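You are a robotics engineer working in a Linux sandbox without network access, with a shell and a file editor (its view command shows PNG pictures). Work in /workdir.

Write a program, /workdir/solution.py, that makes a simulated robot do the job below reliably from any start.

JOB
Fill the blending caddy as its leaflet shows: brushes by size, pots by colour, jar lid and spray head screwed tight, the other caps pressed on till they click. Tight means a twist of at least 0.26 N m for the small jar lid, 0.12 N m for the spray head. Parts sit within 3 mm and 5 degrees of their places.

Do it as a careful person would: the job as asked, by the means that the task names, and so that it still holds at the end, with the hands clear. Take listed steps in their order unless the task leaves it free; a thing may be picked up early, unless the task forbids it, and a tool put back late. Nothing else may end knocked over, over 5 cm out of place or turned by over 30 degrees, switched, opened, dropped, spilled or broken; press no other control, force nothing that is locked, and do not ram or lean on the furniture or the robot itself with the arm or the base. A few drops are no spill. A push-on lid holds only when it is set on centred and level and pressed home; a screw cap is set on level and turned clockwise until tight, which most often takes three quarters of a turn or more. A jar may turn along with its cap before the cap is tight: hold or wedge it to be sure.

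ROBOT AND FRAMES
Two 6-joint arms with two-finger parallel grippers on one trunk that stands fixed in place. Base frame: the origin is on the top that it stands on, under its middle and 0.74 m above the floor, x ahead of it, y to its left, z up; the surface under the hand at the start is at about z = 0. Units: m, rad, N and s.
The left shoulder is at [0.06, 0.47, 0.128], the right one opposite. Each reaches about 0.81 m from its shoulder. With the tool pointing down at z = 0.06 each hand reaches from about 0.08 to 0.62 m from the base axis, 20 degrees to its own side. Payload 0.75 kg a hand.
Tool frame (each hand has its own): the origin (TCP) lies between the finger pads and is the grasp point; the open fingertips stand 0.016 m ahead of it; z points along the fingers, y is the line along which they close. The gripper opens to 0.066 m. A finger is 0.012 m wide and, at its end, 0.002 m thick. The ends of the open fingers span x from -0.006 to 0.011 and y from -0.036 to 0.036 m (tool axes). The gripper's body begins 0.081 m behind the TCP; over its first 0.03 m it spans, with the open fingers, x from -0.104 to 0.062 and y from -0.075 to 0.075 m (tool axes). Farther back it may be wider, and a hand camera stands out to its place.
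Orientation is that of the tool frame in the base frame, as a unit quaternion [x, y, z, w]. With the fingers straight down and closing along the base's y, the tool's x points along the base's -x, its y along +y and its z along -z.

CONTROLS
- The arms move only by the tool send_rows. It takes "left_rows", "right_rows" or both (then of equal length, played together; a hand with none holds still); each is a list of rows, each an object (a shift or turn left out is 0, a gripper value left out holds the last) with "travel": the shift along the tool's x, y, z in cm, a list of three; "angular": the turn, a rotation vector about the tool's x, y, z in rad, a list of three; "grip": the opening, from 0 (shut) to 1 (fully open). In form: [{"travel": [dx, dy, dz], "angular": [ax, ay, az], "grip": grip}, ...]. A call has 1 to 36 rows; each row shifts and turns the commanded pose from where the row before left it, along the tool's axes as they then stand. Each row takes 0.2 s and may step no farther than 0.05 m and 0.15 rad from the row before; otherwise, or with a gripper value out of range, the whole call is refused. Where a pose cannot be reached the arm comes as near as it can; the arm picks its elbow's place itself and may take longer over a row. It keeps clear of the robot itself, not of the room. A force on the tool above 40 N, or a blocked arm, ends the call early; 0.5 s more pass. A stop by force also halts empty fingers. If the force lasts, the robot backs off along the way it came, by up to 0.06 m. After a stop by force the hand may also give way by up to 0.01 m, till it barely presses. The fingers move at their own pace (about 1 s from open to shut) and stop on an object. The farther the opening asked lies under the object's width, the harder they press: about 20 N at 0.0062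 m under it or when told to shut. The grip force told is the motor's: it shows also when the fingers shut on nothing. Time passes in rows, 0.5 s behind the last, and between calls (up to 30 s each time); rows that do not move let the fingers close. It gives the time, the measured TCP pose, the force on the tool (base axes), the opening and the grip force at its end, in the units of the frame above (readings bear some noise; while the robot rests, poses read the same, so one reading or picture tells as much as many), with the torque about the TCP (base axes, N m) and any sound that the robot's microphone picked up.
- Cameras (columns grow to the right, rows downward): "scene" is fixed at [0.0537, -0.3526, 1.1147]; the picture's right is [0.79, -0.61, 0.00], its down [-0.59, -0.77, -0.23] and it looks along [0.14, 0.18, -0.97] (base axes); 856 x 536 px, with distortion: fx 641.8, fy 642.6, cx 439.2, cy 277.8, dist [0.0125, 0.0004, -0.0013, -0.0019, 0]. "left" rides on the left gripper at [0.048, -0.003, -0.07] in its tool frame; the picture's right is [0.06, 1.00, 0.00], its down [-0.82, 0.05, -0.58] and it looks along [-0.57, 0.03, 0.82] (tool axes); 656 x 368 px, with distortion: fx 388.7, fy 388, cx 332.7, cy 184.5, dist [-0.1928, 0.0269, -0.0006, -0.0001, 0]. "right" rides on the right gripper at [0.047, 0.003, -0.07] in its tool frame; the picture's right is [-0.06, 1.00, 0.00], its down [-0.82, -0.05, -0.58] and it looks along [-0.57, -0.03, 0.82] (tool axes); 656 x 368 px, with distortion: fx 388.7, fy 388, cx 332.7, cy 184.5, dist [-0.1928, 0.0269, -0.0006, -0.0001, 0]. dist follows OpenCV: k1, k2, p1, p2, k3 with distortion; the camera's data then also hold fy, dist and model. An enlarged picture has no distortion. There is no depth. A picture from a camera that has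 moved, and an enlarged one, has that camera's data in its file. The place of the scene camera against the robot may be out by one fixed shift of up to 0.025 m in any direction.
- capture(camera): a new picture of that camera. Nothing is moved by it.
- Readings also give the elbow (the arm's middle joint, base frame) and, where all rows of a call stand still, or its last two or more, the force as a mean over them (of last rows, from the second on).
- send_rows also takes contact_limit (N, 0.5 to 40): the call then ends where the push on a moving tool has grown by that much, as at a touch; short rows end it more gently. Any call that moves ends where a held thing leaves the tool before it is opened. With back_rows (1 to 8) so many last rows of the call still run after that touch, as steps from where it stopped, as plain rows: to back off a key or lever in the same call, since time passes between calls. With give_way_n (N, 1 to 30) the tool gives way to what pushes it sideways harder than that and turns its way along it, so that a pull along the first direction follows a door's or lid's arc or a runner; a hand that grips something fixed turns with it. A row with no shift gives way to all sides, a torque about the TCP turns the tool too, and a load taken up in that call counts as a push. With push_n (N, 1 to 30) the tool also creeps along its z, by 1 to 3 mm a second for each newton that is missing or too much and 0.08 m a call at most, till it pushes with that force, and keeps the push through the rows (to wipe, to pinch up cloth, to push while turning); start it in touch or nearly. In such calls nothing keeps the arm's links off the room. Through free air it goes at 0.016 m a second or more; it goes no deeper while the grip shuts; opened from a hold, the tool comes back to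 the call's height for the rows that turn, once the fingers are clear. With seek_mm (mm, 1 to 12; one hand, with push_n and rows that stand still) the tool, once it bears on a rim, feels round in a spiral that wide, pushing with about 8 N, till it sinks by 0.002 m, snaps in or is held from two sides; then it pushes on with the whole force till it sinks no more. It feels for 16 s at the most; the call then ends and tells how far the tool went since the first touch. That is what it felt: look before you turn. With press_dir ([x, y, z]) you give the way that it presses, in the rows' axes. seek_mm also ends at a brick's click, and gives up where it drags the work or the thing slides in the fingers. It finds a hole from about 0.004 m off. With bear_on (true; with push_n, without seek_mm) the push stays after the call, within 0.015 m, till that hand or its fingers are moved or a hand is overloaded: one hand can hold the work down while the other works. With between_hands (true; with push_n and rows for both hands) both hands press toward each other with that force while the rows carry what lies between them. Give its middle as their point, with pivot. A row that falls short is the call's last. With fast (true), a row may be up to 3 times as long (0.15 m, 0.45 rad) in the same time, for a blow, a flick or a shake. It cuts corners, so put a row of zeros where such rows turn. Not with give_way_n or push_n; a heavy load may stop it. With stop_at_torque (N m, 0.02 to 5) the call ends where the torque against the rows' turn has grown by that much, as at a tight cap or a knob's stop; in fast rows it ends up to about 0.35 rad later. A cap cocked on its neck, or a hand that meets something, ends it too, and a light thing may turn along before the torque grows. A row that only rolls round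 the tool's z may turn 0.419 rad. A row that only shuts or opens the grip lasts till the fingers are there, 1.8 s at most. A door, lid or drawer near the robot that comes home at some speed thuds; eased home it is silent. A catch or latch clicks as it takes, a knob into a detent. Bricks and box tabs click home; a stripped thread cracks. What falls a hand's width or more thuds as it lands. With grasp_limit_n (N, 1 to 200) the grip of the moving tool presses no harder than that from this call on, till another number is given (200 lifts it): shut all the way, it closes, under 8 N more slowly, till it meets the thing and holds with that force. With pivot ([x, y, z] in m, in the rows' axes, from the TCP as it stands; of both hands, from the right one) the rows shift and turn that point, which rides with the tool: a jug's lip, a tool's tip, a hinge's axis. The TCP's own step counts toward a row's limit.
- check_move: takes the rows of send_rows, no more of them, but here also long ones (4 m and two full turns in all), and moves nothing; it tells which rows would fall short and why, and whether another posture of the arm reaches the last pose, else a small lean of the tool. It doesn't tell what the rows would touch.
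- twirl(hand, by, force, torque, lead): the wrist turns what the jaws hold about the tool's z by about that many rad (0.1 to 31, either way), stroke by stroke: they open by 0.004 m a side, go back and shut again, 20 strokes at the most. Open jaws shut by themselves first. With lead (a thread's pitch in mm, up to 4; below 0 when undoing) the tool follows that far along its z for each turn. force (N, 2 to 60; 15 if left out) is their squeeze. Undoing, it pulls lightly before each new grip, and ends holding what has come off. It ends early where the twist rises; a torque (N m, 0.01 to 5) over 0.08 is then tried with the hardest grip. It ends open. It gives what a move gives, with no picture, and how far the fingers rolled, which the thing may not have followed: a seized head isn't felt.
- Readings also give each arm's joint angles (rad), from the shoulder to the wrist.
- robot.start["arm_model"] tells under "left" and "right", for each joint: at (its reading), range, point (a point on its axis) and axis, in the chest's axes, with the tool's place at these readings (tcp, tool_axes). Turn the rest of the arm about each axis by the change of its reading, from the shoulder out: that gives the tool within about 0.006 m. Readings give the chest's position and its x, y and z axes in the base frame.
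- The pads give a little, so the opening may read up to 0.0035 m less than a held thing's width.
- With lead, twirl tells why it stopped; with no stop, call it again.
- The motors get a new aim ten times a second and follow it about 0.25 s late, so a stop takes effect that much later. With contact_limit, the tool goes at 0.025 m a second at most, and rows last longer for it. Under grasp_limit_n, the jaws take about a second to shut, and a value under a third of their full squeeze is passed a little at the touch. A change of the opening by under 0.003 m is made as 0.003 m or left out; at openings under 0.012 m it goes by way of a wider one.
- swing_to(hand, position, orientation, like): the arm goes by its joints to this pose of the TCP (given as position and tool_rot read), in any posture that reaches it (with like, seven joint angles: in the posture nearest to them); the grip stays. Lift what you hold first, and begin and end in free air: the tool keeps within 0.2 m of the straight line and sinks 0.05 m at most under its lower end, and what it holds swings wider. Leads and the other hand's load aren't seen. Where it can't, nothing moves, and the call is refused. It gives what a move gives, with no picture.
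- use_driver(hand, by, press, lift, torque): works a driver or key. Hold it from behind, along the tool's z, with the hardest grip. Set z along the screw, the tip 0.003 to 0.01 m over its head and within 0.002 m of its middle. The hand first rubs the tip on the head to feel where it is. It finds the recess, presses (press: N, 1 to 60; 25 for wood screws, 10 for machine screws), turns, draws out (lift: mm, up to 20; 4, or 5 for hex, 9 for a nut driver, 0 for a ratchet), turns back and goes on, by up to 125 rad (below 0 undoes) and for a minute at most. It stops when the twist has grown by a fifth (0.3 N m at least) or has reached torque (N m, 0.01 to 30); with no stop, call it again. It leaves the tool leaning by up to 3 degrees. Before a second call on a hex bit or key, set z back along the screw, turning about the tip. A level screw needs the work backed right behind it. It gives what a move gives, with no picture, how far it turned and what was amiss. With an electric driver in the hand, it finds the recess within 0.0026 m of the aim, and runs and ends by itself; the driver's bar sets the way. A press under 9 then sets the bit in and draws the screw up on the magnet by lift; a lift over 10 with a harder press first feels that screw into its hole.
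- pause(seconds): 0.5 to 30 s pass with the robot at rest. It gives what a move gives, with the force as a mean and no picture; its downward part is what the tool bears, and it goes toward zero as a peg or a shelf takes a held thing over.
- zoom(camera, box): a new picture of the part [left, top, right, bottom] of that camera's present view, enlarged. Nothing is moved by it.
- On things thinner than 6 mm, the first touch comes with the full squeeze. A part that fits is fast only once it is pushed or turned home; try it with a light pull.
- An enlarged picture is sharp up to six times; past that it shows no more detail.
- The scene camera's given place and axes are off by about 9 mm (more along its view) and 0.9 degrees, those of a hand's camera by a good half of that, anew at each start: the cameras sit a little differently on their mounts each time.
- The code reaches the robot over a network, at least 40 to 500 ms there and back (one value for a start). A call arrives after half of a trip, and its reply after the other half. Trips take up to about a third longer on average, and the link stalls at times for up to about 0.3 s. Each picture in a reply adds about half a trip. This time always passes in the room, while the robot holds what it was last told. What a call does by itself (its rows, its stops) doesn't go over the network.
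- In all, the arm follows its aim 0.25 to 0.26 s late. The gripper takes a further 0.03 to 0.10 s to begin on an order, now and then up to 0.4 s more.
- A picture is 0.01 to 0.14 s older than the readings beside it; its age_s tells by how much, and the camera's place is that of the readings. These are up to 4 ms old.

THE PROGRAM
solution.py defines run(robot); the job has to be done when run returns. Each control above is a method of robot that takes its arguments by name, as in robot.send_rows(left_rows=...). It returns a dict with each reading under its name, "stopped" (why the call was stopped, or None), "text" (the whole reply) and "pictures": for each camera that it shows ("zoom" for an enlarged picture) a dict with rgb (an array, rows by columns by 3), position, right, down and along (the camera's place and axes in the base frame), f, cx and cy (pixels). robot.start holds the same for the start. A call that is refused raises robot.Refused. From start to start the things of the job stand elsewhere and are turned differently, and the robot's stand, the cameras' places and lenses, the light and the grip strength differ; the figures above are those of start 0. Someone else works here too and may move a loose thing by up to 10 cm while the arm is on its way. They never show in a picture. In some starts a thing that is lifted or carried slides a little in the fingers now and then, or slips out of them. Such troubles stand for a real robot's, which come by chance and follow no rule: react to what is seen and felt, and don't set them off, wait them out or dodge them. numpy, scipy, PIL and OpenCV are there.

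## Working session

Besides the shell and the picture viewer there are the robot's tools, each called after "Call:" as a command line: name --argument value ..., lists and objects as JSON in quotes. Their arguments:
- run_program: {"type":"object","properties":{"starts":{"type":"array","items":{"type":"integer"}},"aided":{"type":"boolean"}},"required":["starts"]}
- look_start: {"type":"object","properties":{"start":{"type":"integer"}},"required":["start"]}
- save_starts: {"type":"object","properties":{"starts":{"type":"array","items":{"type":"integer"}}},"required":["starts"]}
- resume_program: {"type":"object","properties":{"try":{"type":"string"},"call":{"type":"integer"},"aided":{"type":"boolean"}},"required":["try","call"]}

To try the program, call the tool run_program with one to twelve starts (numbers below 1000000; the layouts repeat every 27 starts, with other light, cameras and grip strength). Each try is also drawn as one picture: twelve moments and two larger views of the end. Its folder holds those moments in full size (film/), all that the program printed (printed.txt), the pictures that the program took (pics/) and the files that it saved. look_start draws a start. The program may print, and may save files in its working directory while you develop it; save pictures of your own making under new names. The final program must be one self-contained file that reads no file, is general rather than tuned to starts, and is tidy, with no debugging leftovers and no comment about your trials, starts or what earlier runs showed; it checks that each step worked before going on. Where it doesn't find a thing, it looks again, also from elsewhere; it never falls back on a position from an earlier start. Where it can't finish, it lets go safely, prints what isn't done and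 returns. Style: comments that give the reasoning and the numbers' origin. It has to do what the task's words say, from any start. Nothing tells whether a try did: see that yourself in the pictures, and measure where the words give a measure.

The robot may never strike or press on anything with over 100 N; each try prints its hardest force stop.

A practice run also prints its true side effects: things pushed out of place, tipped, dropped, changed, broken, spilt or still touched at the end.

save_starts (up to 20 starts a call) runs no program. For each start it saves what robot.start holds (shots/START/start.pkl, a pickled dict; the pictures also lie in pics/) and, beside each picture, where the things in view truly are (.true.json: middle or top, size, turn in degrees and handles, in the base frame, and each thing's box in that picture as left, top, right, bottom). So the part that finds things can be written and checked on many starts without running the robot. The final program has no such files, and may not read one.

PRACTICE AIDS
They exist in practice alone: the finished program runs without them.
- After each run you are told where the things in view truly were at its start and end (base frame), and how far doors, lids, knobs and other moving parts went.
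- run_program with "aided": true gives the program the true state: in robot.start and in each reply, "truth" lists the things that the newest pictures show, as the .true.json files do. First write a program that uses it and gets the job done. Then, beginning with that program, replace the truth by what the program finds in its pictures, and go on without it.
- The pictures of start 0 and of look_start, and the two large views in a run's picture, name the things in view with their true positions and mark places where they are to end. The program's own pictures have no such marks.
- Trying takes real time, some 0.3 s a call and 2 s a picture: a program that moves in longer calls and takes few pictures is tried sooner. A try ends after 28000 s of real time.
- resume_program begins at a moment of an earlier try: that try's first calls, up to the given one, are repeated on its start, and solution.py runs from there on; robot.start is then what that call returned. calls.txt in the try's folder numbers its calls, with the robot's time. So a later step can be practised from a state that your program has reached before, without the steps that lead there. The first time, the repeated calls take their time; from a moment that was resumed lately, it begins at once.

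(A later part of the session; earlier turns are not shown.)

Call:
run_program --starts '[191,193,196,197,199,200,203,204,206,207,208,210]' --aided true

```text
start 191: the program ran to its end; ended at 2946 s after 2001 calls; force stops 0; side effects: none; picture: runs/062_start191/film.png
truly, at the start (base frame, m): blending caddy middle [0.295, -0.12, 0.045], turned -90.0 degrees; white paint pot middle [0.278, 0.084, 0.022], turned -91.0 degrees; teal paint pot middle [0.107, 0.133, 0.022], turned -99.0 degrees; blue paint pot middle [0.193, 0.101, 0.022], turned 59.0 degrees; purple paint pot middle [0.284, 0.147, 0.022], turned -96.0 degrees; small mist bottle middle [0.516, 0.252, 0.037], turned 174.0 degrees; small retarder jar middle [0.425, 0.217, 0.031], turned -115.0 degrees; rinse cup middle [0.096, -0.084, 0.033], turned -145.0 degrees; brush bridge middle [0.328, -0.305, 0.005], turned -1.0 degrees; white blending brush middle [0.367, -0.462, 0.018], turned 93.0 degrees; green blending brush middle [0.364, -0.36, 0.019], turned 93.0 degrees; blue blending brush middle [0.376, -0.569, 0.02], turned 93.0 degrees; red blending brush middle [0.371, -0.412, 0.021], turned 93.0 degrees; black blending brush middle [0.379, -0.516, 0.021], turned 93.0 degrees; white pot lid middle [0.333, 0.248, 0.006], turned -109.0 degrees; teal pot lid middle [0.376, 0.068, 0.006], turned -98.0 degrees
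truly, at the end (base frame, m): blending caddy middle [0.295, -0.12, 0.045], turned -90.0 degrees; white paint pot middle [0.231, -0.022, 0.034], turned -104.0 degrees; teal paint pot middle [0.229, -0.087, 0.034], turned 158.0 degrees; blue paint pot middle [0.23, -0.154, 0.034], turned -46.0 degrees; purple paint pot middle [0.23, -0.22, 0.034], turned 144.0 degrees; small mist bottle middle [0.298, -0.03, 0.049], turned -87.0 degrees; small retarder jar middle [0.298, -0.12, 0.043], turned 93.0 degrees; rinse cup middle [0.298, -0.211, 0.045], turned -87.0 degrees; brush bridge middle [0.37, -0.12, 0.079], turned -90.0 degrees; white blending brush middle [0.369, -0.026, 0.116], turned 92.0 degrees; green blending brush middle [0.369, -0.062, 0.117], turned 88.0 degrees; blue blending brush middle [0.37, -0.105, 0.119], turned 91.0 degrees; red blending brush middle [0.371, -0.154, 0.122], turned 90.0 degrees; black blending brush middle [0.371, -0.211, 0.124], turned 90.0 degrees; white pot lid middle [0.231, -0.022, 0.053], turned 146.0 degrees; teal pot lid middle [0.229, -0.087, 0.053], turned -113.0 degrees
whi 1.4/0/2 | gre 1.4/0/-2 | blu 0.0/0/1 | red 1.0/0/-0 | bla 1.4/0/-0
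[c2001 p276 sim 2945 real 3180 wait 2951] cpu 141 | ~bla ~gre ~red ~gre ~bla ~gre ~whi ~bla ~gre ~whi ~bla ~gre bottle:1+ seek:jar lid T0.41 closed jar:12- closed jar:12- closed jar:12- closed jarx3 spray head:1+ T0.25 closed bottle:2+ | final:
c1373 Trouble: the closed jar does not go in.
c2000 The caddy is filled.

start 193: the program ran to its end; ended at 2539 s after 2143 calls; force stops 1, the hardest at 40 N; side effects: none; picture: runs/062_start193/film.png
truly, at the start (base frame, m): blending caddy middle [0.301, -0.172, 0.045], turned -89.0 degrees; white paint pot middle [0.272, 0.036, 0.022], turned -86.0 degrees; teal paint pot middle [0.095, 0.094, 0.022], turned -169.0 degrees; blue paint pot middle [0.21, 0.059, 0.022], turned -109.0 degrees; purple paint pot middle [0.292, 0.094, 0.022], turned -87.0 degrees; small mist bottle middle [0.151, -0.031, 0.037], turned -20.0 degrees; small retarder jar middle [0.336, 0.168, 0.031], turned -159.0 degrees; rinse cup middle [0.502, 0.069, 0.033], turned 18.0 degrees; brush bridge middle [0.345, -0.355, 0.005], turned 0.0 degrees; white blending brush middle [0.31, -0.514, 0.018], turned 88.0 degrees; green blending brush middle [0.314, -0.411, 0.019], turned 88.0 degrees; blue blending brush middle [0.309, -0.621, 0.02], turned 88.0 degrees; red blending brush middle [0.317, -0.464, 0.021], turned 88.0 degrees; black blending brush middle [0.317, -0.568, 0.021], turned 88.0 degrees; white pot lid middle [0.246, 0.175, 0.006], turned 147.0 degrees; teal pot lid middle [0.405, 0.024, 0.006], turned -66.0 degrees
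truly, at the end (base frame, m): blending caddy middle [0.301, -0.172, 0.045], turned -89.0 degrees; white paint pot middle [0.234, -0.073, 0.034], turned -158.0 degrees; teal paint pot middle [0.236, -0.139, 0.034], turned 113.0 degrees; blue paint pot middle [0.236, -0.206, 0.034], turned 177.0 degrees; purple paint pot middle [0.237, -0.272, 0.034], turned 170.0 degrees; small mist bottle middle [0.301, -0.081, 0.049], turned 96.0 degrees; small retarder jar middle [0.305, -0.171, 0.043], turned -115.0 degrees; rinse cup middle [0.306, -0.262, 0.045], turned 51.0 degrees; brush bridge middle [0.375, -0.17, 0.079], turned -89.0 degrees; white blending brush middle [0.372, -0.074, 0.116], turned 91.0 degrees; green blending brush middle [0.373, -0.114, 0.117], turned 91.0 degrees; blue blending brush middle [0.374, -0.154, 0.119], turned 92.0 degrees; red blending brush middle [0.375, -0.204, 0.122], turned 93.0 degrees; black blending brush middle [0.377, -0.261, 0.124], turned 91.0 degrees; white pot lid middle [0.234, -0.073, 0.053], turned 29.0 degrees; teal pot lid middle [0.236, -0.139, 0.053], turned -4.0 degrees
whi 2.6/0/-0 | gre 1.9/0/-0 | blu 2.3/0/1 | red 1.7/0/2 | bla 0.9/0/-0
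[c2143 p236 sim 2539 real 2877 wait 2665] cpu 134 | ~bla cup:12- cup:12- cupx3 cup:12- cup:12- cup:12- cupx3 bottle:2+ T0.39 closed jar:2+ spray head:3+ T0.24 seek:overcap seek:overcap overcapx2 seek:blue lid seek:teal lid seek:white lid | final:
c783 Trouble: the cup does not go in.
c1119 Trouble: the cup does not go in.
c1133 Trouble: something is in the way under the cup.
c1143 Trouble: the right arm was stopped: stopped in row 1 (right hand): the force on the tool passed its limit at 40 N (the readings are from after the stop); the commanded pose is now the measured one.
c1154 Trouble: something is in the way under the cup.
c2142 The caddy is filled.

start 196: the program ran to its end; ended at 2682 s after 1731 calls; force stops 0; side effects: none; picture: runs/062_start196/film.png
truly, at the start (base frame, m): blending caddy middle [0.229, -0.172, 0.045], turned -93.0 degrees; white paint pot middle [0.233, 0.024, 0.022], turned -94.0 degrees; teal paint pot middle [0.162, 0.094, 0.022], turned -106.0 degrees; blue paint pot middle [0.085, -0.037, 0.022], turned -70.0 degrees; purple paint pot middle [0.242, 0.091, 0.022], turned 67.0 degrees; small mist bottle middle [0.383, 0.318, 0.037], turned 165.0 degrees; small retarder jar middle [0.336, 0.201, 0.031], turned 7.0 degrees; rinse cup middle [0.506, 0.034, 0.033], turned -12.0 degrees; brush bridge middle [0.295, -0.355, 0.005], turned 0.0 degrees; white blending brush middle [0.315, -0.522, 0.018], turned 96.0 degrees; green blending brush middle [0.306, -0.419, 0.019], turned 96.0 degrees; blue blending brush middle [0.329, -0.628, 0.02], turned 96.0 degrees; red blending brush middle [0.316, -0.471, 0.021], turned 96.0 degrees; black blending brush middle [0.329, -0.575, 0.021], turned 96.0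 degrees; white pot lid middle [0.253, 0.185, 0.006], turned -104.0 degrees; teal pot lid middle [0.335, 0.016, 0.006], turned -85.0 degrees
truly, at the end (base frame, m): blending caddy middle [0.229, -0.172, 0.045], turned -93.0 degrees; white paint pot middle [0.169, -0.069, 0.034], turned -110.0 degrees; teal paint pot middle [0.166, -0.135, 0.034], turned 161.0 degrees; blue paint pot middle [0.162, -0.201, 0.034], turned 138.0 degrees; purple paint pot middle [0.159, -0.267, 0.034], turned -41.0 degrees; small mist bottle middle [0.236, -0.081, 0.049], turned -131.0 degrees; small retarder jar middle [0.232, -0.172, 0.043], turned -79.0 degrees; rinse cup middle [0.228, -0.262, 0.045], turned 179.0 degrees; brush bridge middle [0.304, -0.175, 0.079], turned -93.0 degrees; white blending brush middle [0.307, -0.08, 0.116], turned 88.0 degrees; green blending brush middle [0.306, -0.117, 0.117], turned 89.0 degrees; blue blending brush middle [0.304, -0.16, 0.119], turned 87.0 degrees; red blending brush middle [0.302, -0.208, 0.122], turned 88.0 degrees; black blending brush middle [0.299, -0.266, 0.124], turned 90.0 degrees; white pot lid middle [0.169, -0.069, 0.053], turned 132.0 degrees; teal pot lid middle [0.166, -0.135, 0.053], turned -12.0 degrees
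whi 1.2/0/1 | gre 1.5/0/2 | blu 0.7/0/-0 | red 1.4/0/1 | bla 1.2/0/3
[c1731 p222 sim 2681 real 2847 wait 2639] cpu 123 | ~bla T0.40 closed jar:12- closed jar:12- closed jar:12- closed jarx3 spray head:2+ T0.23 seek:white lid | final:
c569 Trouble: the jar is not where it was.
c1077 Trouble: the closed jar does not go in.
c1730 The caddy is filled.

start 197: the program ran to its end; ended at 160 s after 76 calls; force stops 0; side effects: none; picture: runs/062_start197/film.png
truly, at the start (base frame, m): blending caddy middle [0.295, -0.27, 0.045], turned -90.0 degrees; white paint pot middle [0.275, -0.071, 0.022], turned -47.0 degrees; teal paint pot middle [0.076, -0.084, 0.022], turned -55.0 degrees; blue paint pot middle [0.159, -0.061, 0.022], turned 132.0 degrees; purple paint pot middle [0.297, 0.0, 0.022], turned -96.0 degrees; small mist bottle middle [0.522, -0.255, 0.037], turned -86.0 degrees; small retarder jar middle [0.534, 0.107, 0.031], turned -168.0 degrees; rinse cup middle [0.648, -0.087, 0.033], turned -111.0 degrees; brush bridge middle [0.361, -0.45, 0.005], turned -1.0 degrees; white blending brush middle [0.366, -0.606, 0.018], turned 90.0 degrees; green blending brush middle [0.367, -0.503, 0.019], turned 90.0 degrees; blue blending brush middle [0.368, -0.713, 0.02], turned 90.0 degrees; red blending brush middle [0.371, -0.556, 0.021], turned 90.0 degrees; black blending brush middle [0.374, -0.66, 0.021], turned 90.0 degrees; white pot lid middle [0.176, 0.046, 0.006], turned -106.0 degrees; teal pot lid middle [0.355, -0.08, 0.006], turned -90.0 degrees
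truly, at the end (base frame, m): blending caddy middle [0.295, -0.27, 0.045], turned -90.0 degrees; white paint pot middle [0.275, -0.071, 0.022], turned -47.0 degrees; teal paint pot middle [0.076, -0.084, 0.022], turned -55.0 degrees; blue paint pot middle [0.159, -0.061, 0.022], turned 132.0 degrees; purple paint pot middle [0.297, 0.0, 0.022], turned -96.0 degrees; small mist bottle middle [0.522, -0.255, 0.037], turned -86.0 degrees; small retarder jar middle [0.534, 0.107, 0.031], turned -168.0 degrees; rinse cup middle [0.648, -0.087, 0.033], turned -111.0 degrees; brush bridge middle [0.361, -0.45, 0.005], turned -1.0 degrees; white blending brush middle [0.366, -0.606, 0.018], turned 90.0 degrees; green blending brush middle [0.367, -0.503, 0.019], turned 90.0 degrees; blue blending brush middle [0.368, -0.713, 0.02], turned 90.0 degrees; red blending brush middle [0.371, -0.556, 0.021], turned 90.0 degrees; black blending brush middle [0.374, -0.66, 0.021], turned 90.0 degrees; white pot lid middle [0.176, 0.046, 0.006], turned -106.0 degrees; teal pot lid middle [0.355, -0.08, 0.006], turned -90.0 degrees
                 ~^^^^^^^^^^^^^^^^^^
  File "solution.py", line 3000, in _
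    if RESUME is None or STAGE: f(w)
                                ~^^^
  File "solution.py", line 2649, in prepare
    self.calibrate()
    ~~~~~~~~~~~~~~^^
  File "solution.py", line 2853, in <lambda>
    f = getattr(cls, name); setattr(cls, name, lambda self, *a, **k: g(f, self, *a, **k))
                                                                     ~^^^^^^^^^^^^^^^^^^
  File "solution.py", line 2995, in _
    if RESUME is None: f(w); say('calibrated', len(w.sightings))
                       ~^^^
  File "solution.py", line 1808, in calibrate
    chosen = [pool[np.argmin(span(pool, arm.angles))]]
                   ~~~~~~~~~^^^^^^^^^^^^^^^^^^^^^^^^
    return _wrapfunc(a, 'argmin', axis=axis, out=out, **kwds)
    return bound(*args, **kwds)
ValueError: attempt to get argmin of an empty sequence

white pot (-99.8 42.8 -11.9)/0 | teal pot (-150.6 -156.0 -11.9)/0 | blue pot (-240.5 -73.3 -11.9)/0 | purple pot (-369.0 64.1 -11.9)/0 | bottle (72.5 223.8 -11.9)/0 | jar (-379.6 231.9 -12.0)/0 | cup (-276.8 348.0 -12.0)/0 | bridge (179.3 -7.1 -74.0)/0 | whi 430.2/91/1 | gre 289.2/91/1 | blu 457.2/92/1 | red 251.2/92/1 | bla 299.2/92/1 | white lid (-215.7 -57.4 -46.9)/0 | teal lid (-157.6 122.9 -46.9)/0
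[c76 p36 sim 158 real 174 wait 150] cpu 12

start 199: the program ran to its end; ended at 1846 s after 1378 calls; force stops 0; side effects: none; picture: runs/062_start199/film.png
truly, at the start (base frame, m): blending caddy middle [0.286, -0.222, 0.045], turned -87.0 degrees; white paint pot middle [0.27, -0.019, 0.022], turned -95.0 degrees; teal paint pot middle [0.175, -0.029, 0.022], turned -42.0 degrees; blue paint pot middle [0.105, -0.22, 0.022], turned -120.0 degrees; purple paint pot middle [0.253, 0.046, 0.022], turned -13.0 degrees; small mist bottle middle [0.409, 0.204, 0.037], turned 55.0 degrees; small retarder jar middle [0.424, 0.102, 0.031], turned -82.0 degrees; rinse cup middle [0.606, -0.098, 0.033], turned 143.0 degrees; brush bridge middle [0.345, -0.405, 0.005], turned 0.0 degrees; white blending brush middle [0.296, -0.563, 0.018], turned 87.0 degrees; green blending brush middle [0.303, -0.46, 0.019], turned 87.0 degrees; blue blending brush middle [0.293, -0.67, 0.02], turned 87.0 degrees; red blending brush middle [0.305, -0.514, 0.021], turned 87.0 degrees; black blending brush middle [0.301, -0.618, 0.021], turned 87.0 degrees; white pot lid middle [0.31, 0.121, 0.006], turned -60.0 degrees; teal pot lid middle [0.356, -0.026, 0.006], turned -101.0 degrees
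truly, at the end (base frame, m): blending caddy middle [0.287, -0.222, 0.045], turned -87.0 degrees; white paint pot middle [0.216, -0.127, 0.034], turned -111.0 degrees; teal paint pot middle [0.22, -0.193, 0.034], turned -116.0 degrees; blue paint pot middle [0.223, -0.26, 0.034], turned -165.0 degrees; purple paint pot middle [0.227, -0.325, 0.034], turned 80.0 degrees; small mist bottle middle [0.284, -0.133, 0.049], turned 127.0 degrees; small retarder jar middle [0.29, -0.223, 0.043], turned 166.0 degrees; rinse cup middle [0.294, -0.311, 0.045], turned -159.0 degrees; brush bridge middle [0.361, -0.218, 0.079], turned -87.0 degrees; white blending brush middle [0.354, -0.124, 0.116], turned 94.0 degrees; green blending brush middle [0.357, -0.162, 0.117], turned 93.0 degrees; blue blending brush middle [0.36, -0.204, 0.119], turned 94.0 degrees; red blending brush middle [0.363, -0.253, 0.122], turned 93.0 degrees; black blending brush middle [0.367, -0.308, 0.124], turned 92.0 degrees; white pot lid middle [0.216, -0.127, 0.053], turned 176.0 degrees; teal pot lid middle [0.22, -0.193, 0.053], turned -87.0 degrees
whi 2.6/0/1 | gre 2.0/0/-0 | blu 1.7/0/1 | red 1.7/0/-0 | bla 0.6/0/-1 | blue lid (-373.8 -58.2 -47.5)/0
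[c1378 p208 sim 1846 real 2129 wait 1924] cpu 121 | ~bla ~red ~whi ~red ~blu seek:jar lid T0.49 spray head:1+ T0.22 seek:teal lid seek:white lid | final:
c1377 The caddy is filled.

start 200: the program ran to its end; ended at 1771 s after 1332 calls; force stops 0; side effects: none; picture: runs/062_start200/film.png
truly, at the start (base frame, m): blending caddy middle [0.284, -0.171, 0.045], turned -92.0 degrees; white paint pot middle [0.224, 0.063, 0.022], turned 94.0 degrees; teal paint pot middle [0.053, 0.096, 0.022], turned -22.0 degrees; blue paint pot middle [0.125, -0.125, 0.022], turned -149.0 degrees; purple paint pot middle [0.289, 0.088, 0.022], turned -105.0 degrees; small mist bottle middle [0.128, 0.138, 0.037], turned -170.0 degrees; small retarder jar middle [0.366, 0.194, 0.031], turned -95.0 degrees; rinse cup middle [0.561, 0.112, 0.033], turned -102.0 degrees; brush bridge middle [0.345, -0.355, 0.005], turned 0.0 degrees; white blending brush middle [0.338, -0.509, 0.018], turned 87.0 degrees; green blending brush middle [0.344, -0.406, 0.019], turned 87.0 degrees; blue blending brush middle [0.335, -0.616, 0.02], turned 87.0 degrees; red blending brush middle [0.346, -0.459, 0.021], turned 87.0 degrees; black blending brush middle [0.343, -0.563, 0.021], turned 87.0 degrees; white pot lid middle [0.279, 0.159, 0.006], turned 165.0 degrees; teal pot lid middle [0.312, 0.024, 0.006], turned -86.0 degrees
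truly, at the end (base frame, m): blending caddy middle [0.284, -0.171, 0.045], turned -92.0 degrees; white paint pot middle [0.223, -0.069, 0.034], turned -13.0 degrees; teal paint pot middle [0.22, -0.135, 0.034], turned 97.0 degrees; blue paint pot middle [0.217, -0.201, 0.034], turned -137.0 degrees; purple paint pot middle [0.214, -0.267, 0.034], turned 163.0 degrees; small mist bottle middle [0.289, -0.081, 0.049], turned 103.0 degrees; small retarder jar middle [0.287, -0.172, 0.043], turned 108.0 degrees; rinse cup middle [0.283, -0.261, 0.045], turned 88.0 degrees; brush bridge middle [0.358, -0.173, 0.079], turned -92.0 degrees; white blending brush middle [0.361, -0.079, 0.116], turned 88.0 degrees; green blending brush middle [0.36, -0.117, 0.117], turned 89.0 degrees; blue blending brush middle [0.358, -0.159, 0.119], turned 88.0 degrees; red blending brush middle [0.356, -0.207, 0.122], turned 89.0 degrees; black blending brush middle [0.354, -0.263, 0.124], turned 88.0 degrees; white pot lid middle [0.223, -0.069, 0.053], turned 43.0 degrees; teal pot lid middle [0.22, -0.135, 0.053], turned -178.0 degrees
whi 1.9/0/0 | gre 1.3/0/1 | blu 1.6/0/0 | red 1.9/0/1 | bla 1.6/0/0
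[c1332 p175 sim 1771 real 1972 wait 1809] cpu 105 | seek:jar lid jar lidx2 T0.44 spray head:2+ T0.30 closed bottle:2+ teal pot:6+ | final:
c1331 The caddy is filled.

start 203: the program ran to its end; ended at 3189 s after 2428 calls; force stops 0; side effects: none; picture: runs/062_start203/film.png
truly, at the start (base frame, m): blending caddy middle [0.306, -0.17, 0.045], turned -93.0 degrees; white paint pot middle [0.284, 0.021, 0.022], turned -108.0 degrees; teal paint pot middle [0.085, -0.022, 0.022], turned -97.0 degrees; blue paint pot middle [0.077, -0.119, 0.022], turned 99.0 degrees; purple paint pot middle [0.249, 0.091, 0.022], turned -94.0 degrees; small mist bottle middle [0.572, 0.144, 0.037], turned -17.0 degrees; small retarder jar middle [0.355, 0.15, 0.031], turned -92.0 degrees; rinse cup middle [0.558, 0.02, 0.033], turned 83.0 degrees; brush bridge middle [0.351, -0.361, 0.005], turned -2.0 degrees; white blending brush middle [0.306, -0.527, 0.018], turned 96.0 degrees; green blending brush middle [0.297, -0.424, 0.019], turned 96.0 degrees; blue blending brush middle [0.319, -0.633, 0.02], turned 96.0 degrees; red blending brush middle [0.307, -0.477, 0.021], turned 96.0 degrees; black blending brush middle [0.319, -0.58, 0.021], turned 96.0 degrees; white pot lid middle [0.275, 0.174, 0.006], turned -85.0 degrees; teal pot lid middle [0.357, 0.02, 0.006], turned -90.0 degrees
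truly, at the end (base frame, m): blending caddy middle [0.306, -0.169, 0.045], turned -93.0 degrees; white paint pot middle [0.246, -0.067, 0.034], turned -171.0 degrees; teal paint pot middle [0.243, -0.133, 0.034], turned 63.0 degrees; blue paint pot middle [0.239, -0.199, 0.034], turned 97.0 degrees; purple paint pot middle [0.235, -0.265, 0.034], turned 159.0 degrees; small mist bottle middle [0.314, -0.08, 0.049], turned 77.0 degrees; small retarder jar middle [0.309, -0.17, 0.043], turned 135.0 degrees; rinse cup middle [0.304, -0.26, 0.045], turned -70.0 degrees; brush bridge middle [0.38, -0.174, 0.079], turned -93.0 degrees; white blending brush middle [0.384, -0.079, 0.116], turned 87.0 degrees; green blending brush middle [0.382, -0.117, 0.117], turned 86.0 degrees; blue blending brush middle [0.38, -0.159, 0.119], turned 87.0 degrees; red blending brush middle [0.378, -0.209, 0.122], turned 88.0 degrees; black blending brush middle [0.376, -0.264, 0.124], turned 87.0 degrees; white pot lid middle [0.246, -0.067, 0.053], turned 156.0 degrees; teal pot lid middle [0.243, -0.133, 0.053], turned -106.0 degrees
whi 1.9/0/-0 | gre 2.2/0/-1 | blu 2.2/0/-0 | red 2.9/0/1 | bla 1.9/0/-0
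[c2428 p446 sim 3189 real 3385 wait 3124] cpu 191 | ~red ~blu ~gre ~whi ~blu ~gre ~whi ~bla ~red ~blu ~gre ~bla ~red ~blu ~whi ~bla ~blu ~whi ~bla ~whi ~bla ~bla ~whi jar:4+ bottle:1+ T0.47 spray head:3+ T0.26 seek:teal lid seek:white lid white lidx2 | ~bla ~whi ~whi ~whi ~gre ~whi ~bla ~blu ~gre ~whi ~red ~blu ~whi ~bla ~red ~gre ~whi final:
c2140 Trouble: the green brush is not where it was.
c2427 The caddy is filled.

start 204: the program ran to its end; ended at 1911 s after 1342 calls; force stops 0; side effects: none; picture: runs/062_start204/film.png
truly, at the start (base frame, m): blending caddy middle [0.297, -0.176, 0.045], turned -90.0 degrees; white paint pot middle [0.268, 0.03, 0.022], turned -88.0 degrees; teal paint pot middle [0.213, 0.101, 0.022], turned -63.0 degrees; blue paint pot middle [0.085, -0.053, 0.022], turned -81.0 degrees; purple paint pot middle [0.291, 0.11, 0.022], turned -114.0 degrees; small mist bottle middle [0.164, 0.265, 0.037], turned 115.0 degrees; small retarder jar middle [0.395, 0.216, 0.031], turned -159.0 degrees; rinse cup middle [0.489, 0.199, 0.033], turned 126.0 degrees; brush bridge middle [0.345, -0.355, 0.005], turned 0.0 degrees; white blending brush middle [0.358, -0.521, 0.018], turned 102.0 degrees; green blending brush middle [0.338, -0.42, 0.019], turned 102.0 degrees; blue blending brush middle [0.383, -0.625, 0.02], turned 102.0 degrees; red blending brush middle [0.353, -0.471, 0.021], turned 102.0 degrees; black blending brush middle [0.377, -0.572, 0.021], turned 102.0 degrees; white pot lid middle [0.297, 0.181, 0.006], turned -69.0 degrees; teal pot lid middle [0.383, 0.021, 0.006], turned 22.0 degrees
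truly, at the end (base frame, m): blending caddy middle [0.297, -0.176, 0.045], turned -90.0 degrees; white paint pot middle [0.232, -0.077, 0.034], turned -166.0 degrees; teal paint pot middle [0.231, -0.143, 0.034], turned -153.0 degrees; blue paint pot middle [0.231, -0.209, 0.034], turned -141.0 degrees; purple paint pot middle [0.231, -0.275, 0.034], turned 125.0 degrees; small mist bottle middle [0.3, -0.087, 0.049], turned -153.0 degrees; small retarder jar middle [0.3, -0.175, 0.043], turned -15.0 degrees; rinse cup middle [0.299, -0.267, 0.045], turned 39.0 degrees; brush bridge middle [0.371, -0.177, 0.079], turned -90.0 degrees; white blending brush middle [0.371, -0.082, 0.116], turned 91.0 degrees; green blending brush middle [0.371, -0.121, 0.117], turned 90.0 degrees; blue blending brush middle [0.371, -0.162, 0.119], turned 90.0 degrees; red blending brush middle [0.37, -0.211, 0.122], turned 90.0 degrees; black blending brush middle [0.37, -0.268, 0.124], turned 90.0 degrees; white pot lid middle [0.232, -0.077, 0.053], turned 171.0 degrees; teal pot lid middle [0.231, -0.143, 0.053], turned 82.0 degrees
whi 1.4/0/1 | gre 2.2/0/0 | blu 1.4/0/0 | red 2.2/0/0 | bla 2.8/0/0
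[c1342 p177 sim 1910 real 2181 wait 2012] cpu 101 | seek:jar lid T0.37 closed jar:2+ T0.26 seek:purple lid seek:blue lid | final:
c1341 The caddy is filled.

start 206: the program ran to its end; ended at 2850 s after 2338 calls; force stops 0; side effects: none; picture: runs/062_start206/film.png
truly, at the start (base frame, m): blending caddy middle [0.304, -0.175, 0.045], turned -89.0 degrees; white paint pot middle [0.269, 0.031, 0.022], turned -96.0 degrees; teal paint pot middle [0.115, 0.078, 0.022], turned -104.0 degrees; blue paint pot middle [0.205, 0.038, 0.022], turned -81.0 degrees; purple paint pot middle [0.258, 0.105, 0.022], turned -85.0 degrees; small mist bottle middle [0.137, 0.231, 0.037], turned 115.0 degrees; small retarder jar middle [0.459, 0.168, 0.031], turned -65.0 degrees; rinse cup middle [0.087, -0.06, 0.033], turned -7.0 degrees; brush bridge middle [0.345, -0.355, 0.005], turned 0.0 degrees; white blending brush middle [0.319, -0.523, 0.018], turned 99.0 degrees; green blending brush middle [0.304, -0.421, 0.019], turned 99.0 degrees; blue blending brush middle [0.339, -0.628, 0.02], turned 99.0 degrees; red blending brush middle [0.317, -0.473, 0.021], turned 99.0 degrees; black blending brush middle [0.336, -0.575, 0.021], turned 99.0 degrees; white pot lid middle [0.343, 0.196, 0.006], turned -106.0 degrees; teal pot lid middle [0.357, 0.02, 0.006], turned -90.0 degrees
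truly, at the end (base frame, m): blending caddy middle [0.312, -0.167, 0.045], turned -93.0 degrees; white paint pot middle [0.252, -0.064, 0.034], turned -160.0 degrees; teal paint pot middle [0.248, -0.131, 0.034], turned 179.0 degrees; blue paint pot middle [0.244, -0.197, 0.034], turned 7.0 degrees; purple paint pot middle [0.243, -0.261, 0.034], turned 147.0 degrees; small mist bottle middle [0.319, -0.076, 0.049], turned -16.0 degrees; small retarder jar middle [0.316, -0.167, 0.043], turned 143.0 degrees; rinse cup middle [0.311, -0.258, 0.045], turned -81.0 degrees; brush bridge middle [0.387, -0.171, 0.079], turned -93.0 degrees; white blending brush middle [0.391, -0.076, 0.116], turned 88.0 degrees; green blending brush middle [0.389, -0.113, 0.117], turned 87.0 degrees; blue blending brush middle [0.388, -0.156, 0.119], turned 86.0 degrees; red blending brush middle [0.384, -0.204, 0.122], turned 87.0 degrees; black blending brush middle [0.382, -0.261, 0.124], turned 87.0 degrees; white pot lid middle [0.252, -0.064, 0.053], turned 147.0 degrees; teal pot lid middle [0.248, -0.131, 0.053], turned -18.0 degrees
purple pot (-2.5 -0.5 -0.6)/0 | whi 1.3/0/0 | gre 0.2/1/-1 | blu 1.3/0/-2 | red 1.7/0/-1 | bla 2.1/0/-1
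[c2338 p397 sim 2850 real 3328 wait 3122] cpu 168 | ~bla ~red ~blu ~whi ~bla ~red ~gre ~whi ~bla ~gre ~whi ~bla ~gre ~bla ~whi ~bla ~red ~gre ~bla ~whi ~bla ~gre ~whi T0.42 spray head:7- spray head:7+ spray headx2 T0.26 seek:blue lid | ~bla ~gre ~whi ~bla ~red ~gre ~bla ~bla ~red ~gre final:
c1642 Trouble: the caddy is not where it was.
c2337 The caddy is filled.

start 207: the program ran to its end; ended at 2347 s after 1968 calls; force stops 0; side effects: none; picture: runs/062_start207/film.png
truly, at the start (base frame, m): blending caddy middle [0.297, -0.214, 0.045], turned -91.0 degrees; white paint pot middle [0.274, -0.032, 0.022], turned -89.0 degrees; teal paint pot middle [0.109, 0.028, 0.022], turned -140.0 degrees; blue paint pot middle [0.055, -0.195, 0.022], turned -30.0 degrees; purple paint pot middle [0.239, 0.044, 0.022], turned -86.0 degrees; small mist bottle middle [0.441, -0.199, 0.037], turned -97.0 degrees; small retarder jar middle [0.444, 0.135, 0.031], turned -79.0 degrees; rinse cup middle [0.559, 0.005, 0.033], turned 102.0 degrees; brush bridge middle [0.345, -0.405, 0.005], turned 0.0 degrees; white blending brush middle [0.296, -0.561, 0.018], turned 88.0 degrees; green blending brush middle [0.301, -0.458, 0.019], turned 88.0 degrees; blue blending brush middle [0.294, -0.668, 0.02], turned 88.0 degrees; red blending brush middle [0.303, -0.511, 0.021], turned 88.0 degrees; black blending brush middle [0.302, -0.615, 0.021], turned 88.0 degrees; white pot lid middle [0.265, 0.138, 0.006], turned -88.0 degrees; teal pot lid middle [0.354, -0.026, 0.006], turned -99.0 degrees
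truly, at the end (base frame, m): blending caddy middle [0.297, -0.214, 0.045], turned -91.0 degrees; white paint pot middle [0.234, -0.114, 0.034], turned 165.0 degrees; teal paint pot middle [0.233, -0.179, 0.034], turned -156.0 degrees; blue paint pot middle [0.232, -0.245, 0.034], turned -90.0 degrees; purple paint pot middle [0.23, -0.311, 0.034], turned 18.0 degrees; small mist bottle middle [0.301, -0.124, 0.049], turned -124.0 degrees; small retarder jar middle [0.3, -0.214, 0.043], turned 177.0 degrees; rinse cup middle [0.299, -0.303, 0.045], turned -77.0 degrees; brush bridge middle [0.372, -0.216, 0.079], turned -91.0 degrees; white blending brush middle [0.373, -0.12, 0.116], turned 87.0 degrees; green blending brush middle [0.372, -0.158, 0.117], turned 89.0 degrees; blue blending brush middle [0.371, -0.2, 0.119], turned 92.0 degrees; red blending brush middle [0.371, -0.25, 0.122], turned 89.0 degrees; black blending brush middle [0.37, -0.307, 0.124], turned 89.0 degrees; white pot lid middle [0.234, -0.114, 0.053], turned 152.0 degrees; teal pot lid middle [0.233, -0.179, 0.053], turned -131.0 degrees
whi 1.3/0/-2 | gre 1.4/0/0 | blu 1.5/0/3 | red 0.4/0/0 | bla 1.4/0/0
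[c1968 p327 sim 2347 real 2671 wait 2449] cpu 159 | ~whi ~red ~blu ~whi ~bla ~red ~blu ~gre ~whi ~red ~blu ~gre ~bla ~gre ~gre ~whi ~bla ~bla cup:1+ seek:jar lid jar lidx2 T0.48 spray head:1+ T0.21 closed bottle:1+ seek:blue lid seek:teal lid seek:white lid | ~bla final:
c1171 Trouble: the fingers closed to 0 mm on the jar lid.
c1967 The caddy is filled.

start 208: the program ran to its end; ended at 3632 s after 2281 calls; force stops 0; side effects: none; picture: runs/062_start208/film.png
truly, at the start (base frame, m): blending caddy middle [0.295, -0.22, 0.045], turned -90.0 degrees; white paint pot middle [0.269, -0.024, 0.022], turned -86.0 degrees; teal paint pot middle [0.083, -0.102, 0.022], turned 5.0 degrees; blue paint pot middle [0.18, -0.028, 0.022], turned -113.0 degrees; purple paint pot middle [0.292, 0.037, 0.022], turned -88.0 degrees; small mist bottle middle [0.538, 0.07, 0.037], turned -86.0 degrees; small retarder jar middle [0.405, 0.142, 0.031], turned -79.0 degrees; rinse cup middle [0.127, 0.05, 0.033], turned 81.0 degrees; brush bridge middle [0.345, -0.405, 0.005], turned 0.0 degrees; white blending brush middle [0.298, -0.564, 0.018], turned 90.0 degrees; green blending brush middle [0.298, -0.461, 0.019], turned 90.0 degrees; blue blending brush middle [0.301, -0.671, 0.02], turned 90.0 degrees; red blending brush middle [0.303, -0.514, 0.021], turned 90.0 degrees; black blending brush middle [0.306, -0.618, 0.021], turned 90.0 degrees; white pot lid middle [0.245, 0.111, 0.006], turned -125.0 degrees; teal pot lid middle [0.334, -0.031, 0.006], turned -83.0 degrees
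truly, at the end (base frame, m): blending caddy middle [0.295, -0.22, 0.045], turned -90.0 degrees; white paint pot middle [0.23, -0.12, 0.034], turned -145.0 degrees; teal paint pot middle [0.231, -0.186, 0.034], turned -63.0 degrees; blue paint pot middle [0.23, -0.253, 0.034], turned -158.0 degrees; purple paint pot middle [0.231, -0.318, 0.034], turned -139.0 degrees; small mist bottle middle [0.297, -0.13, 0.049], turned 59.0 degrees; small retarder jar middle [0.297, -0.219, 0.043], turned 121.0 degrees; rinse cup middle [0.299, -0.309, 0.045], turned 20.0 degrees; brush bridge middle [0.371, -0.219, 0.079], turned -90.0 degrees; white blending brush middle [0.37, -0.125, 0.116], turned 89.0 degrees; green blending brush middle [0.37, -0.163, 0.117], turned 91.0 degrees; blue blending brush middle [0.373, -0.203, 0.119], turned 90.0 degrees; red blending brush middle [0.371, -0.254, 0.122], turned 87.0 degrees; black blending brush middle [0.37, -0.31, 0.124], turned 89.0 degrees; white pot lid middle [0.23, -0.12, 0.053], turned 130.0 degrees; teal pot lid middle [0.231, -0.186, 0.053], turned -128.0 degrees
whi 1.2/0/-2 | gre 0.9/0/0 | blu 3.4/3/-1 | red 1.0/0/-4 | bla 1.1/0/-2
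[c2281 p447 sim 3631 real 3701 wait 3433] cpu 190 | ~red ~gre ~whi ~bla ~red ~blu ~whi ~bla ~blu ~gre ~whi ~bla ~red ~blu ~whi ~bla ~red ~bla ~whi ~bla ~blu ~blu jar:1+ T0.47 spray head:1+ T0.26 closed bottle:3+ seek:overcap seek:purple lid | ~blu ~red ~blu ~bla ~red ~bla ~red ~blu ~bla ~red ~blu ~bla ~red ~blu ~blu ~blu final:
c1525 Trouble: the right arm was stopped: stopped in row 7 (right hand): the held thing left the tool; the commanded pose is now the measured one.
c1619 Trouble: the teal pot is not where it was.
c2280 Not done: blue brush (askew).

start 210: the program ran to its end; ended at 3446 s after 2108 calls; force stops 0; side effects: none; picture: runs/062_start210/film.png
truly, at the start (base frame, m): blending caddy middle [0.283, -0.17, 0.045], turned -85.0 degrees; white paint pot middle [0.274, 0.032, 0.022], turned -87.0 degrees; teal paint pot middle [0.097, -0.002, 0.022], turned -152.0 degrees; blue paint pot middle [0.17, 0.043, 0.022], turned -98.0 degrees; purple paint pot middle [0.218, 0.111, 0.022], turned -111.0 degrees; small mist bottle middle [0.457, 0.25, 0.037], turned 134.0 degrees; small retarder jar middle [0.369, 0.197, 0.031], turned 179.0 degrees; rinse cup middle [0.593, 0.099, 0.033], turned 2.0 degrees; brush bridge middle [0.345, -0.355, 0.005], turned 0.0 degrees; white blending brush middle [0.341, -0.511, 0.018], turned 94.0 degrees; green blending brush middle [0.335, -0.409, 0.019], turned 94.0 degrees; blue blending brush middle [0.351, -0.618, 0.02], turned 94.0 degrees; red blending brush middle [0.343, -0.461, 0.021], turned 94.0 degrees; black blending brush middle [0.353, -0.565, 0.021], turned 94.0 degrees; white pot lid middle [0.294, 0.159, 0.006], turned -76.0 degrees; teal pot lid middle [0.355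, 0.032, 0.006], turned -94.0 degrees
truly, at the end (base frame, m): blending caddy middle [0.282, -0.17, 0.045], turned -85.0 degrees; white paint pot middle [0.274, 0.032, 0.022], turned -87.0 degrees; teal paint pot middle [0.097, -0.002, 0.022], turned -152.0 degrees; blue paint pot middle [0.17, 0.043, 0.022], turned -98.0 degrees; purple paint pot middle [0.218, 0.111, 0.022], turned -111.0 degrees; small mist bottle middle [0.457, 0.25, 0.037], turned 134.0 degrees; small retarder jar middle [0.274, -0.159, 0.046], turned 52.0 degrees; rinse cup middle [0.292, -0.26, 0.045], turned -152.0 degrees; brush bridge middle [0.357, -0.164, 0.079], turned -85.0 degrees; white blending brush middle [0.351, -0.068, 0.116], turned 95.0 degrees; green blending brush middle [0.352, -0.107, 0.117], turned 94.0 degrees; blue blending brush middle [0.359, -0.149, 0.119], turned 95.0 degrees; red blending brush middle [0.359, -0.198, 0.122], turned 97.0 degrees; black blending brush middle [0.365, -0.255, 0.124], turned 94.0 degrees; white pot lid middle [0.294, 0.159, 0.006], turned -76.0 degrees; teal pot lid middle [0.355, 0.032, 0.006], turned -94.0 degrees
white pot (-102.8 76.5 -11.3)/0 | teal pot (-152.1 -102.9 -11.3)/0 | blue pot (-255.8 -25.9 -11.3)/0 | purple pot (-384.9 28.4 -11.3)/0 | bottle (-311.1 211.7 -11.2)/0 | jar (-11.7 -9.9 3.6)/63 | whi 3.5/2/-1 | gre 1.3/0/-2 | blu 4.0/3/-1 | red 1.7/0/1 | bla 2.7/0/-2 | white lid (-227.3 108.7 -46.3)/0 | teal lid (-161.0 157.2 -46.3)/0 | blue lid (-447.2 -0.3 -46.3)/0
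[c2108 p479 sim 3446 real 3297 wait 3059] cpu 193 | ~bla ~red ~blu ~whi blue brush:12- blue brushx2 ~bla ~red ~blu ~gre ~whi ~bla ~red ~blu ~gre ~whi ~bla black brush:12- black brush:12+ black brushx2 ~bla ~blu ~bla ~blu ~blu ~blu ~whi jar:9+
c156 Trouble: the right arm was stopped: stopped in row 4 (right hand): the held thing left the tool; the commanded pose is now the measured one.
c1483 Trouble: the jar is not where it was.
c1612 Trouble: the jar is not seen in its seat.
c1693 Trouble: the jar is nowhere to be seen.
c1775 Trouble: the jar is nowhere to be seen.
c1854 Trouble: the jar is nowhere to be seen.
c1939 Trouble: the jar is nowhere to be seen.
c2022 Trouble: the jar is nowhere to be seen.
c2106 Trouble: the jar is nowhere to be seen.
c2106 Giving up: 8 attempts with the jar have failed.
c2107 Not done: blue brush (askew), white brush (askew), jar, bottle, jar lid, spray head, overcap, purple pot, blue pot, teal pot, white pot, purple lid, blue lid, teal lid, white lid.
```

```bash
cd /workdir; for r in 203 208; do echo == $r; grep -E " top |take .*brush|== straighten" runs/062_start$r/log.txt | sed 's/ brush//; s/ t[0-9]* / /; s/  */ /g; s/ true / T/; s/ w [0-9.]*//; s/ at (.*//' | awk '{ if ($2=="top") printf "%s%s%s,%s%s ", substr($3,1,3), $7, $8, $10, ($11=="ASKEW"?"*":""); else if ($2=="take") printf "\n  take %s %s lean %s head %s g%s | ", $3,$4,$6,$8,$10; else printf "\n%s ", $0}' | head -48; done
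```

```text
== 203

  take black right lean -55 head 180 g7.0 | 
  take red right lean -75 head 150 g7.0 | 
  take blue right lean 65 head -30 g7.0 | 
  take green right lean -75 head 170 g7.0 | 
  take white right lean -65 head 150 g7.0 | 
c468 == straighten bla(0.8-1.0),0.1 red(0.74.9),0.1* blu(5.73.3),-0.4* gre(-4.60.2),-1.9* whi(-3.9-2.4),-0.4* 
  take red right lean -65 head -0 g7.0 | 
  take blue right lean -65 head -10 g7.0 | 
  take green right lean -55 head -0 g7.0 | 
  take white left lean -55 head -90 g7.0 | bla(1.1-0.4),0.1 red(0.0-1.0),-1.4 blu(3.85.4),0.1* gre(-1.86.6),1.2* whi(-3.35.1),0.6* 
  take blue right lean -65 head -10 g7.0 | 
  take green right lean -55 head -0 g7.0 | 
  take white left lean -55 head -90 g7.0 | bla(-0.48.7),0.0* red(2.48.6),-1.4* blu(4.49.3),-0.9* gre(6.79.1),0.1* whi(1.8-0.8),0.1 
  take black right lean -55 head 120 g7.0 | 
  take red right lean -65 head -10 g7.0 | 
  take blue right lean -65 head -10 g7.0 | 
  take green right lean -65 head -10 g7.0 | bla(-2.9-5.3),0.2* red(2.27.7),-0.4* blu(0.35.1),-0.3* gre(0.9-1.3),-1.4 whi(-4.90.6),-0.3* 
  take black right lean -55 head 120 g7.0 | 
  take red right lean -65 head -10 g7.0 | 
  take blue right lean -65 head -0 g7.0 | 
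  take white left lean -55 head -90 g7.0 | bla(-2.3-8.1),0.1* red(0.8-0.1),-0.9 blu(-5.22.9),0.1* gre(0.8-1.0),-1.4 whi(6.0-0.8),0.1* 
  take black right lean -55 head 120 g7.0 | 
  take blue right lean -65 head -0 g7.0 | 
  take white left lean -55 head -90 g7.0 | bla(-2.5-6.2),0.1* red(-0.0-0.1),-0.9 blu(-0.3-0.4),-0.9 gre(0.9-1.0),-1.3 whi(-6.7-2.1),-0.4* 
  take black right lean -55 head 120 g7.0 | 
  take white left lean -55 head -90 g7.0 | bla(-0.1-8.2),-0.5* red(0.5-0.2),-0.9 blu(0.3-0.4),-1.4 gre(1.1-1.0),-1.4 whi(1.90.6),0.7 
  take black right lean -55 head 120 g7.0 | bla(-2.1-6.9),0.7* red(-0.00.1),-1.3 blu(-0.5-0.2),-0.8 gre(0.4-0.9),-1.2 whi(-6.91.3),0.8* 
c1897 == straighten bla(-1.9-6.9),0.8* red(0.10.3),-1.2 blu(0.4-0.1),-1.3 gre(1.2-0.5),-1.7 whi(-6.22.0),0.2* 
  take black right lean -55 head 120 g7.0 | 
  take white left lean -55 head -90 g7.0 | bla(-0.50.1),0.3 red(0.30.3),-1.3 blu(-0.30.0),-0.7 gre(0.9-0.6),-1.4 whi(7.0-4.4),-0.3* 
  take white left lean -55 head -90 g7.0 | bla(0.8-0.2),-0.3 red(-0.00.2),-0.8 blu(-0.0-0.2),-0.9 gre(1.3-0.6),-1.4 whi(-3.30.2),-1.4* 
  take white left lean -55 head -90 g7.0 | bla(1.3-0.8),-0.9 red(0.80.1),-1.4 blu(0.20.4),-0.9 gre(-0.07.2),-1.0* whi(5.0-3.5),0.5* 
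  take green right lean -65 head 10 g7.0 | 
  take white left lean -55 head -90 g7.0 | bla(0.38.3),0.1* red(0.60.2),-0.9 blu(2.86.9),-1.0* gre(-0.19.8),0.6* whi(10.0-0.6),-0.4* 
  take black right lean -55 head 120 g7.0 | 
  take blue right lean -55 head -10 g7.0 | 
  take green left lean -75 head -80 g7.0 | 
  take green right lean -65 head 10 g7.0 | 
  take white left lean -55 head -80 g7.0 | bla(1.50.7),-0.4 red(2.34.9),-0.9* blu(-2.96.5),-2.5* gre(0.80.7),2.1 whi(10.33.1),3.0* 
  take red right lean -55 head -10 g7.0 | 
  take blue right lean -55 head -0 g7.0 | 
  take white left lean -55 head -90 g7.0 | bla(-0.9-6.2),0.1* red(2.45.4),-0.4* blu(1.1-1.2),0.1 gre(7.2-5.7),2.2* whi(1.83.5),-0.8* 
  take black right lean -55 head 120 g7.0 | 
  take red right lean -65 head -10 g7.0 | 
  take green right lean -55 head -10 g7.0 | 
  take white left lean -55 head -90 g7.0 | bla(0.70.2),-0.3 red(1.1-0.5),0.7 blu(0.8-1.2),0.1 gre(1.4-1.2),-1.5 whi(2.0-0.7),-0.0 == 208

  take black right lean -55 head 180 g7.0 | 
  take red right lean -75 head 160 g7.0 | 
  take blue right lean -55 head 150 g7.0 | 
  take green right lean -55 head 170 g7.0 | 
  take white right lean -55 head 140 g7.0 | 
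c490 == straighten bla(0.4-1.4),-0.1 red(-7.22.8),7.0* blu(-1.2-0.5),0.5 gre(2.05.2),-4.5* whi(4.33.9),-1.6* 
  take red right lean -65 head -0 g7.0 | 
  take green right lean -65 head -0 g7.0 | 
  take white right lean -55 head -40 g7.0 | bla(2.07.3),-0.0* red(1.56.2),-0.5* blu(8.4-1.2),1.0* gre(0.70.0),0.9 whi(10.06.5),-0.6* 
  take black right lean -55 head 110 g7.0 | 
  take red right lean -75 head -0 g7.0 | 
  take blue right lean -65 head -10 g7.0 | 
  take white right lean -55 head -40 g7.0 | bla(-5.04.8),-0.5* red(-0.0-0.6),-0.1 blu(-0.90.1),-5.6* gre(-5.66.6),0.5* whi(-0.6-1.6),-5.0* 
  take black right lean -55 head 120 g7.0 | 
  take blue right lean -55 head -10 g7.0 | 
  take green right lean -65 head 10 g7.0 | 
  take white right lean -55 head -30 g7.0 | bla(-6.61.3),-0.0* red(2.58.4),-0.0* blu(-1.68.7),-1.5* gre(0.5-0.9),-0.5 whi(2.33.9),1.0* 
  take black right lean -55 head 110 g7.0 | 
  take red right lean -55 head -10 g7.0 | 
  take blue right lean -65 head -0 g7.0 | 
  take white right lean -55 head -40 g7.0 | bla(3.12.2),-0.0* red(3.33.6),-6.1* blu(-0.1-0.8),0.5 gre(0.3-0.4),0.9 whi(-0.7-0.1),-2.1 
  take black right lean -55 head 120 g7.0 | 
  take red right lean -65 head -10 g7.0 | bla(-9.2-2.0),0.4* red(-0.8-1.0),-1.1 blu(0.6-1.0),0.4 gre(-0.0-0.9),1.0 whi(5.1-6.5),-1.0* 
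  take black right lean -55 head 120 g7.0 | 
  take white right lean -55 head -40 g7.0 | bla(-8.1-2.5),-0.1* red(-0.9-1.8),-1.0 blu(-7.0-2.0),0.5* gre(0.2-0.3),0.5 whi(1.20.7),-2.0 
  take black right lean -55 head 120 g7.0 | 
  take blue right lean -65 head -0 g7.0 | bla(-0.2-1.1),-0.1 red(-0.6-1.1),-1.1 blu(-1.86.7),-1.0* gre(0.0-0.9),1.0 whi(-0.1-0.8),-0.1 
c1828 == straighten bla(-0.7-0.9),0.0 red(-0.7-1.3),-0.5 blu(-2.56.7),-0.5* gre(0.9-0.7),-0.5 whi(0.4-0.8),-2.0 
  take blue right lean -65 head -0 g7.0 | bla(0.2-0.3),-0.0 red(0.57.8),-1.0* blu(0.28.5),0.4* gre(0.3-0.7),0.5 whi(-0.1-0.7),-0.1 
  take red right lean -55 head -10 g7.0 | 
  take blue right lean -55 head -0 g4.0 | bla(4.64.3),-0.6* red(-1.48.6),-0.5* blu(-0.42.4),-0.1 gre(0.2-0.8),0.9 whi(0.3-0.7),-0.6 
  take black right lean -55 head -0 g7.0 | 
  take red right lean -55 head -10 g7.0 | bla(5.34.6),-0.0* red(1.56.0),0.0* blu(-3.26.9),-0.0* gre(-0.1-0.8),1.0 whi(0.2-0.8),-0.6 
  take black right lean -55 head 110 g7.0 | 
  take red right lean -55 head -10 g7.0 | 
  take blue right lean -65 head -0 g7.0 | bla(-8.10.5),0.5* red(-0.27.3),-0.6* blu(5.21.9),-0.1* gre(0.9-0.6),-0.5 whi(0.2-0.9),-0.6 
  take black right lean -55 head 110 g7.0 | 
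  take red right lean -55 head -0 g4.0 | 
  take blue right lean -55 head -0 g4.0 | bla(-8.52.1),-2.0* red(-5.79.3),0.5* blu(-4.18.1),0.5* gre(0.2-0.8),1.0 whi(0.4-0.8),-0.6 
  take black right lean -55 head 120 g7.0 | 
  take red right lean -55 head -10 g7.0 | 
  take blue right lean -65 head -0 g7.0 | bla(0.6-0.3),-0.5 red(0.30.6),-3.0 blu(-0.89.1),-0.0* gre(1.0-0.8),-0.6 whi(0.1-0.8),1.4 
  take blue right lean -55 head -0 g4.0 | bla(0.7-0.4),-0.6 red(0.70.5),-3.0 blu(-5.45.7),0.5* gre(-0.4-0.9),1.5 whi(0.6-0.6),-1.5 
```

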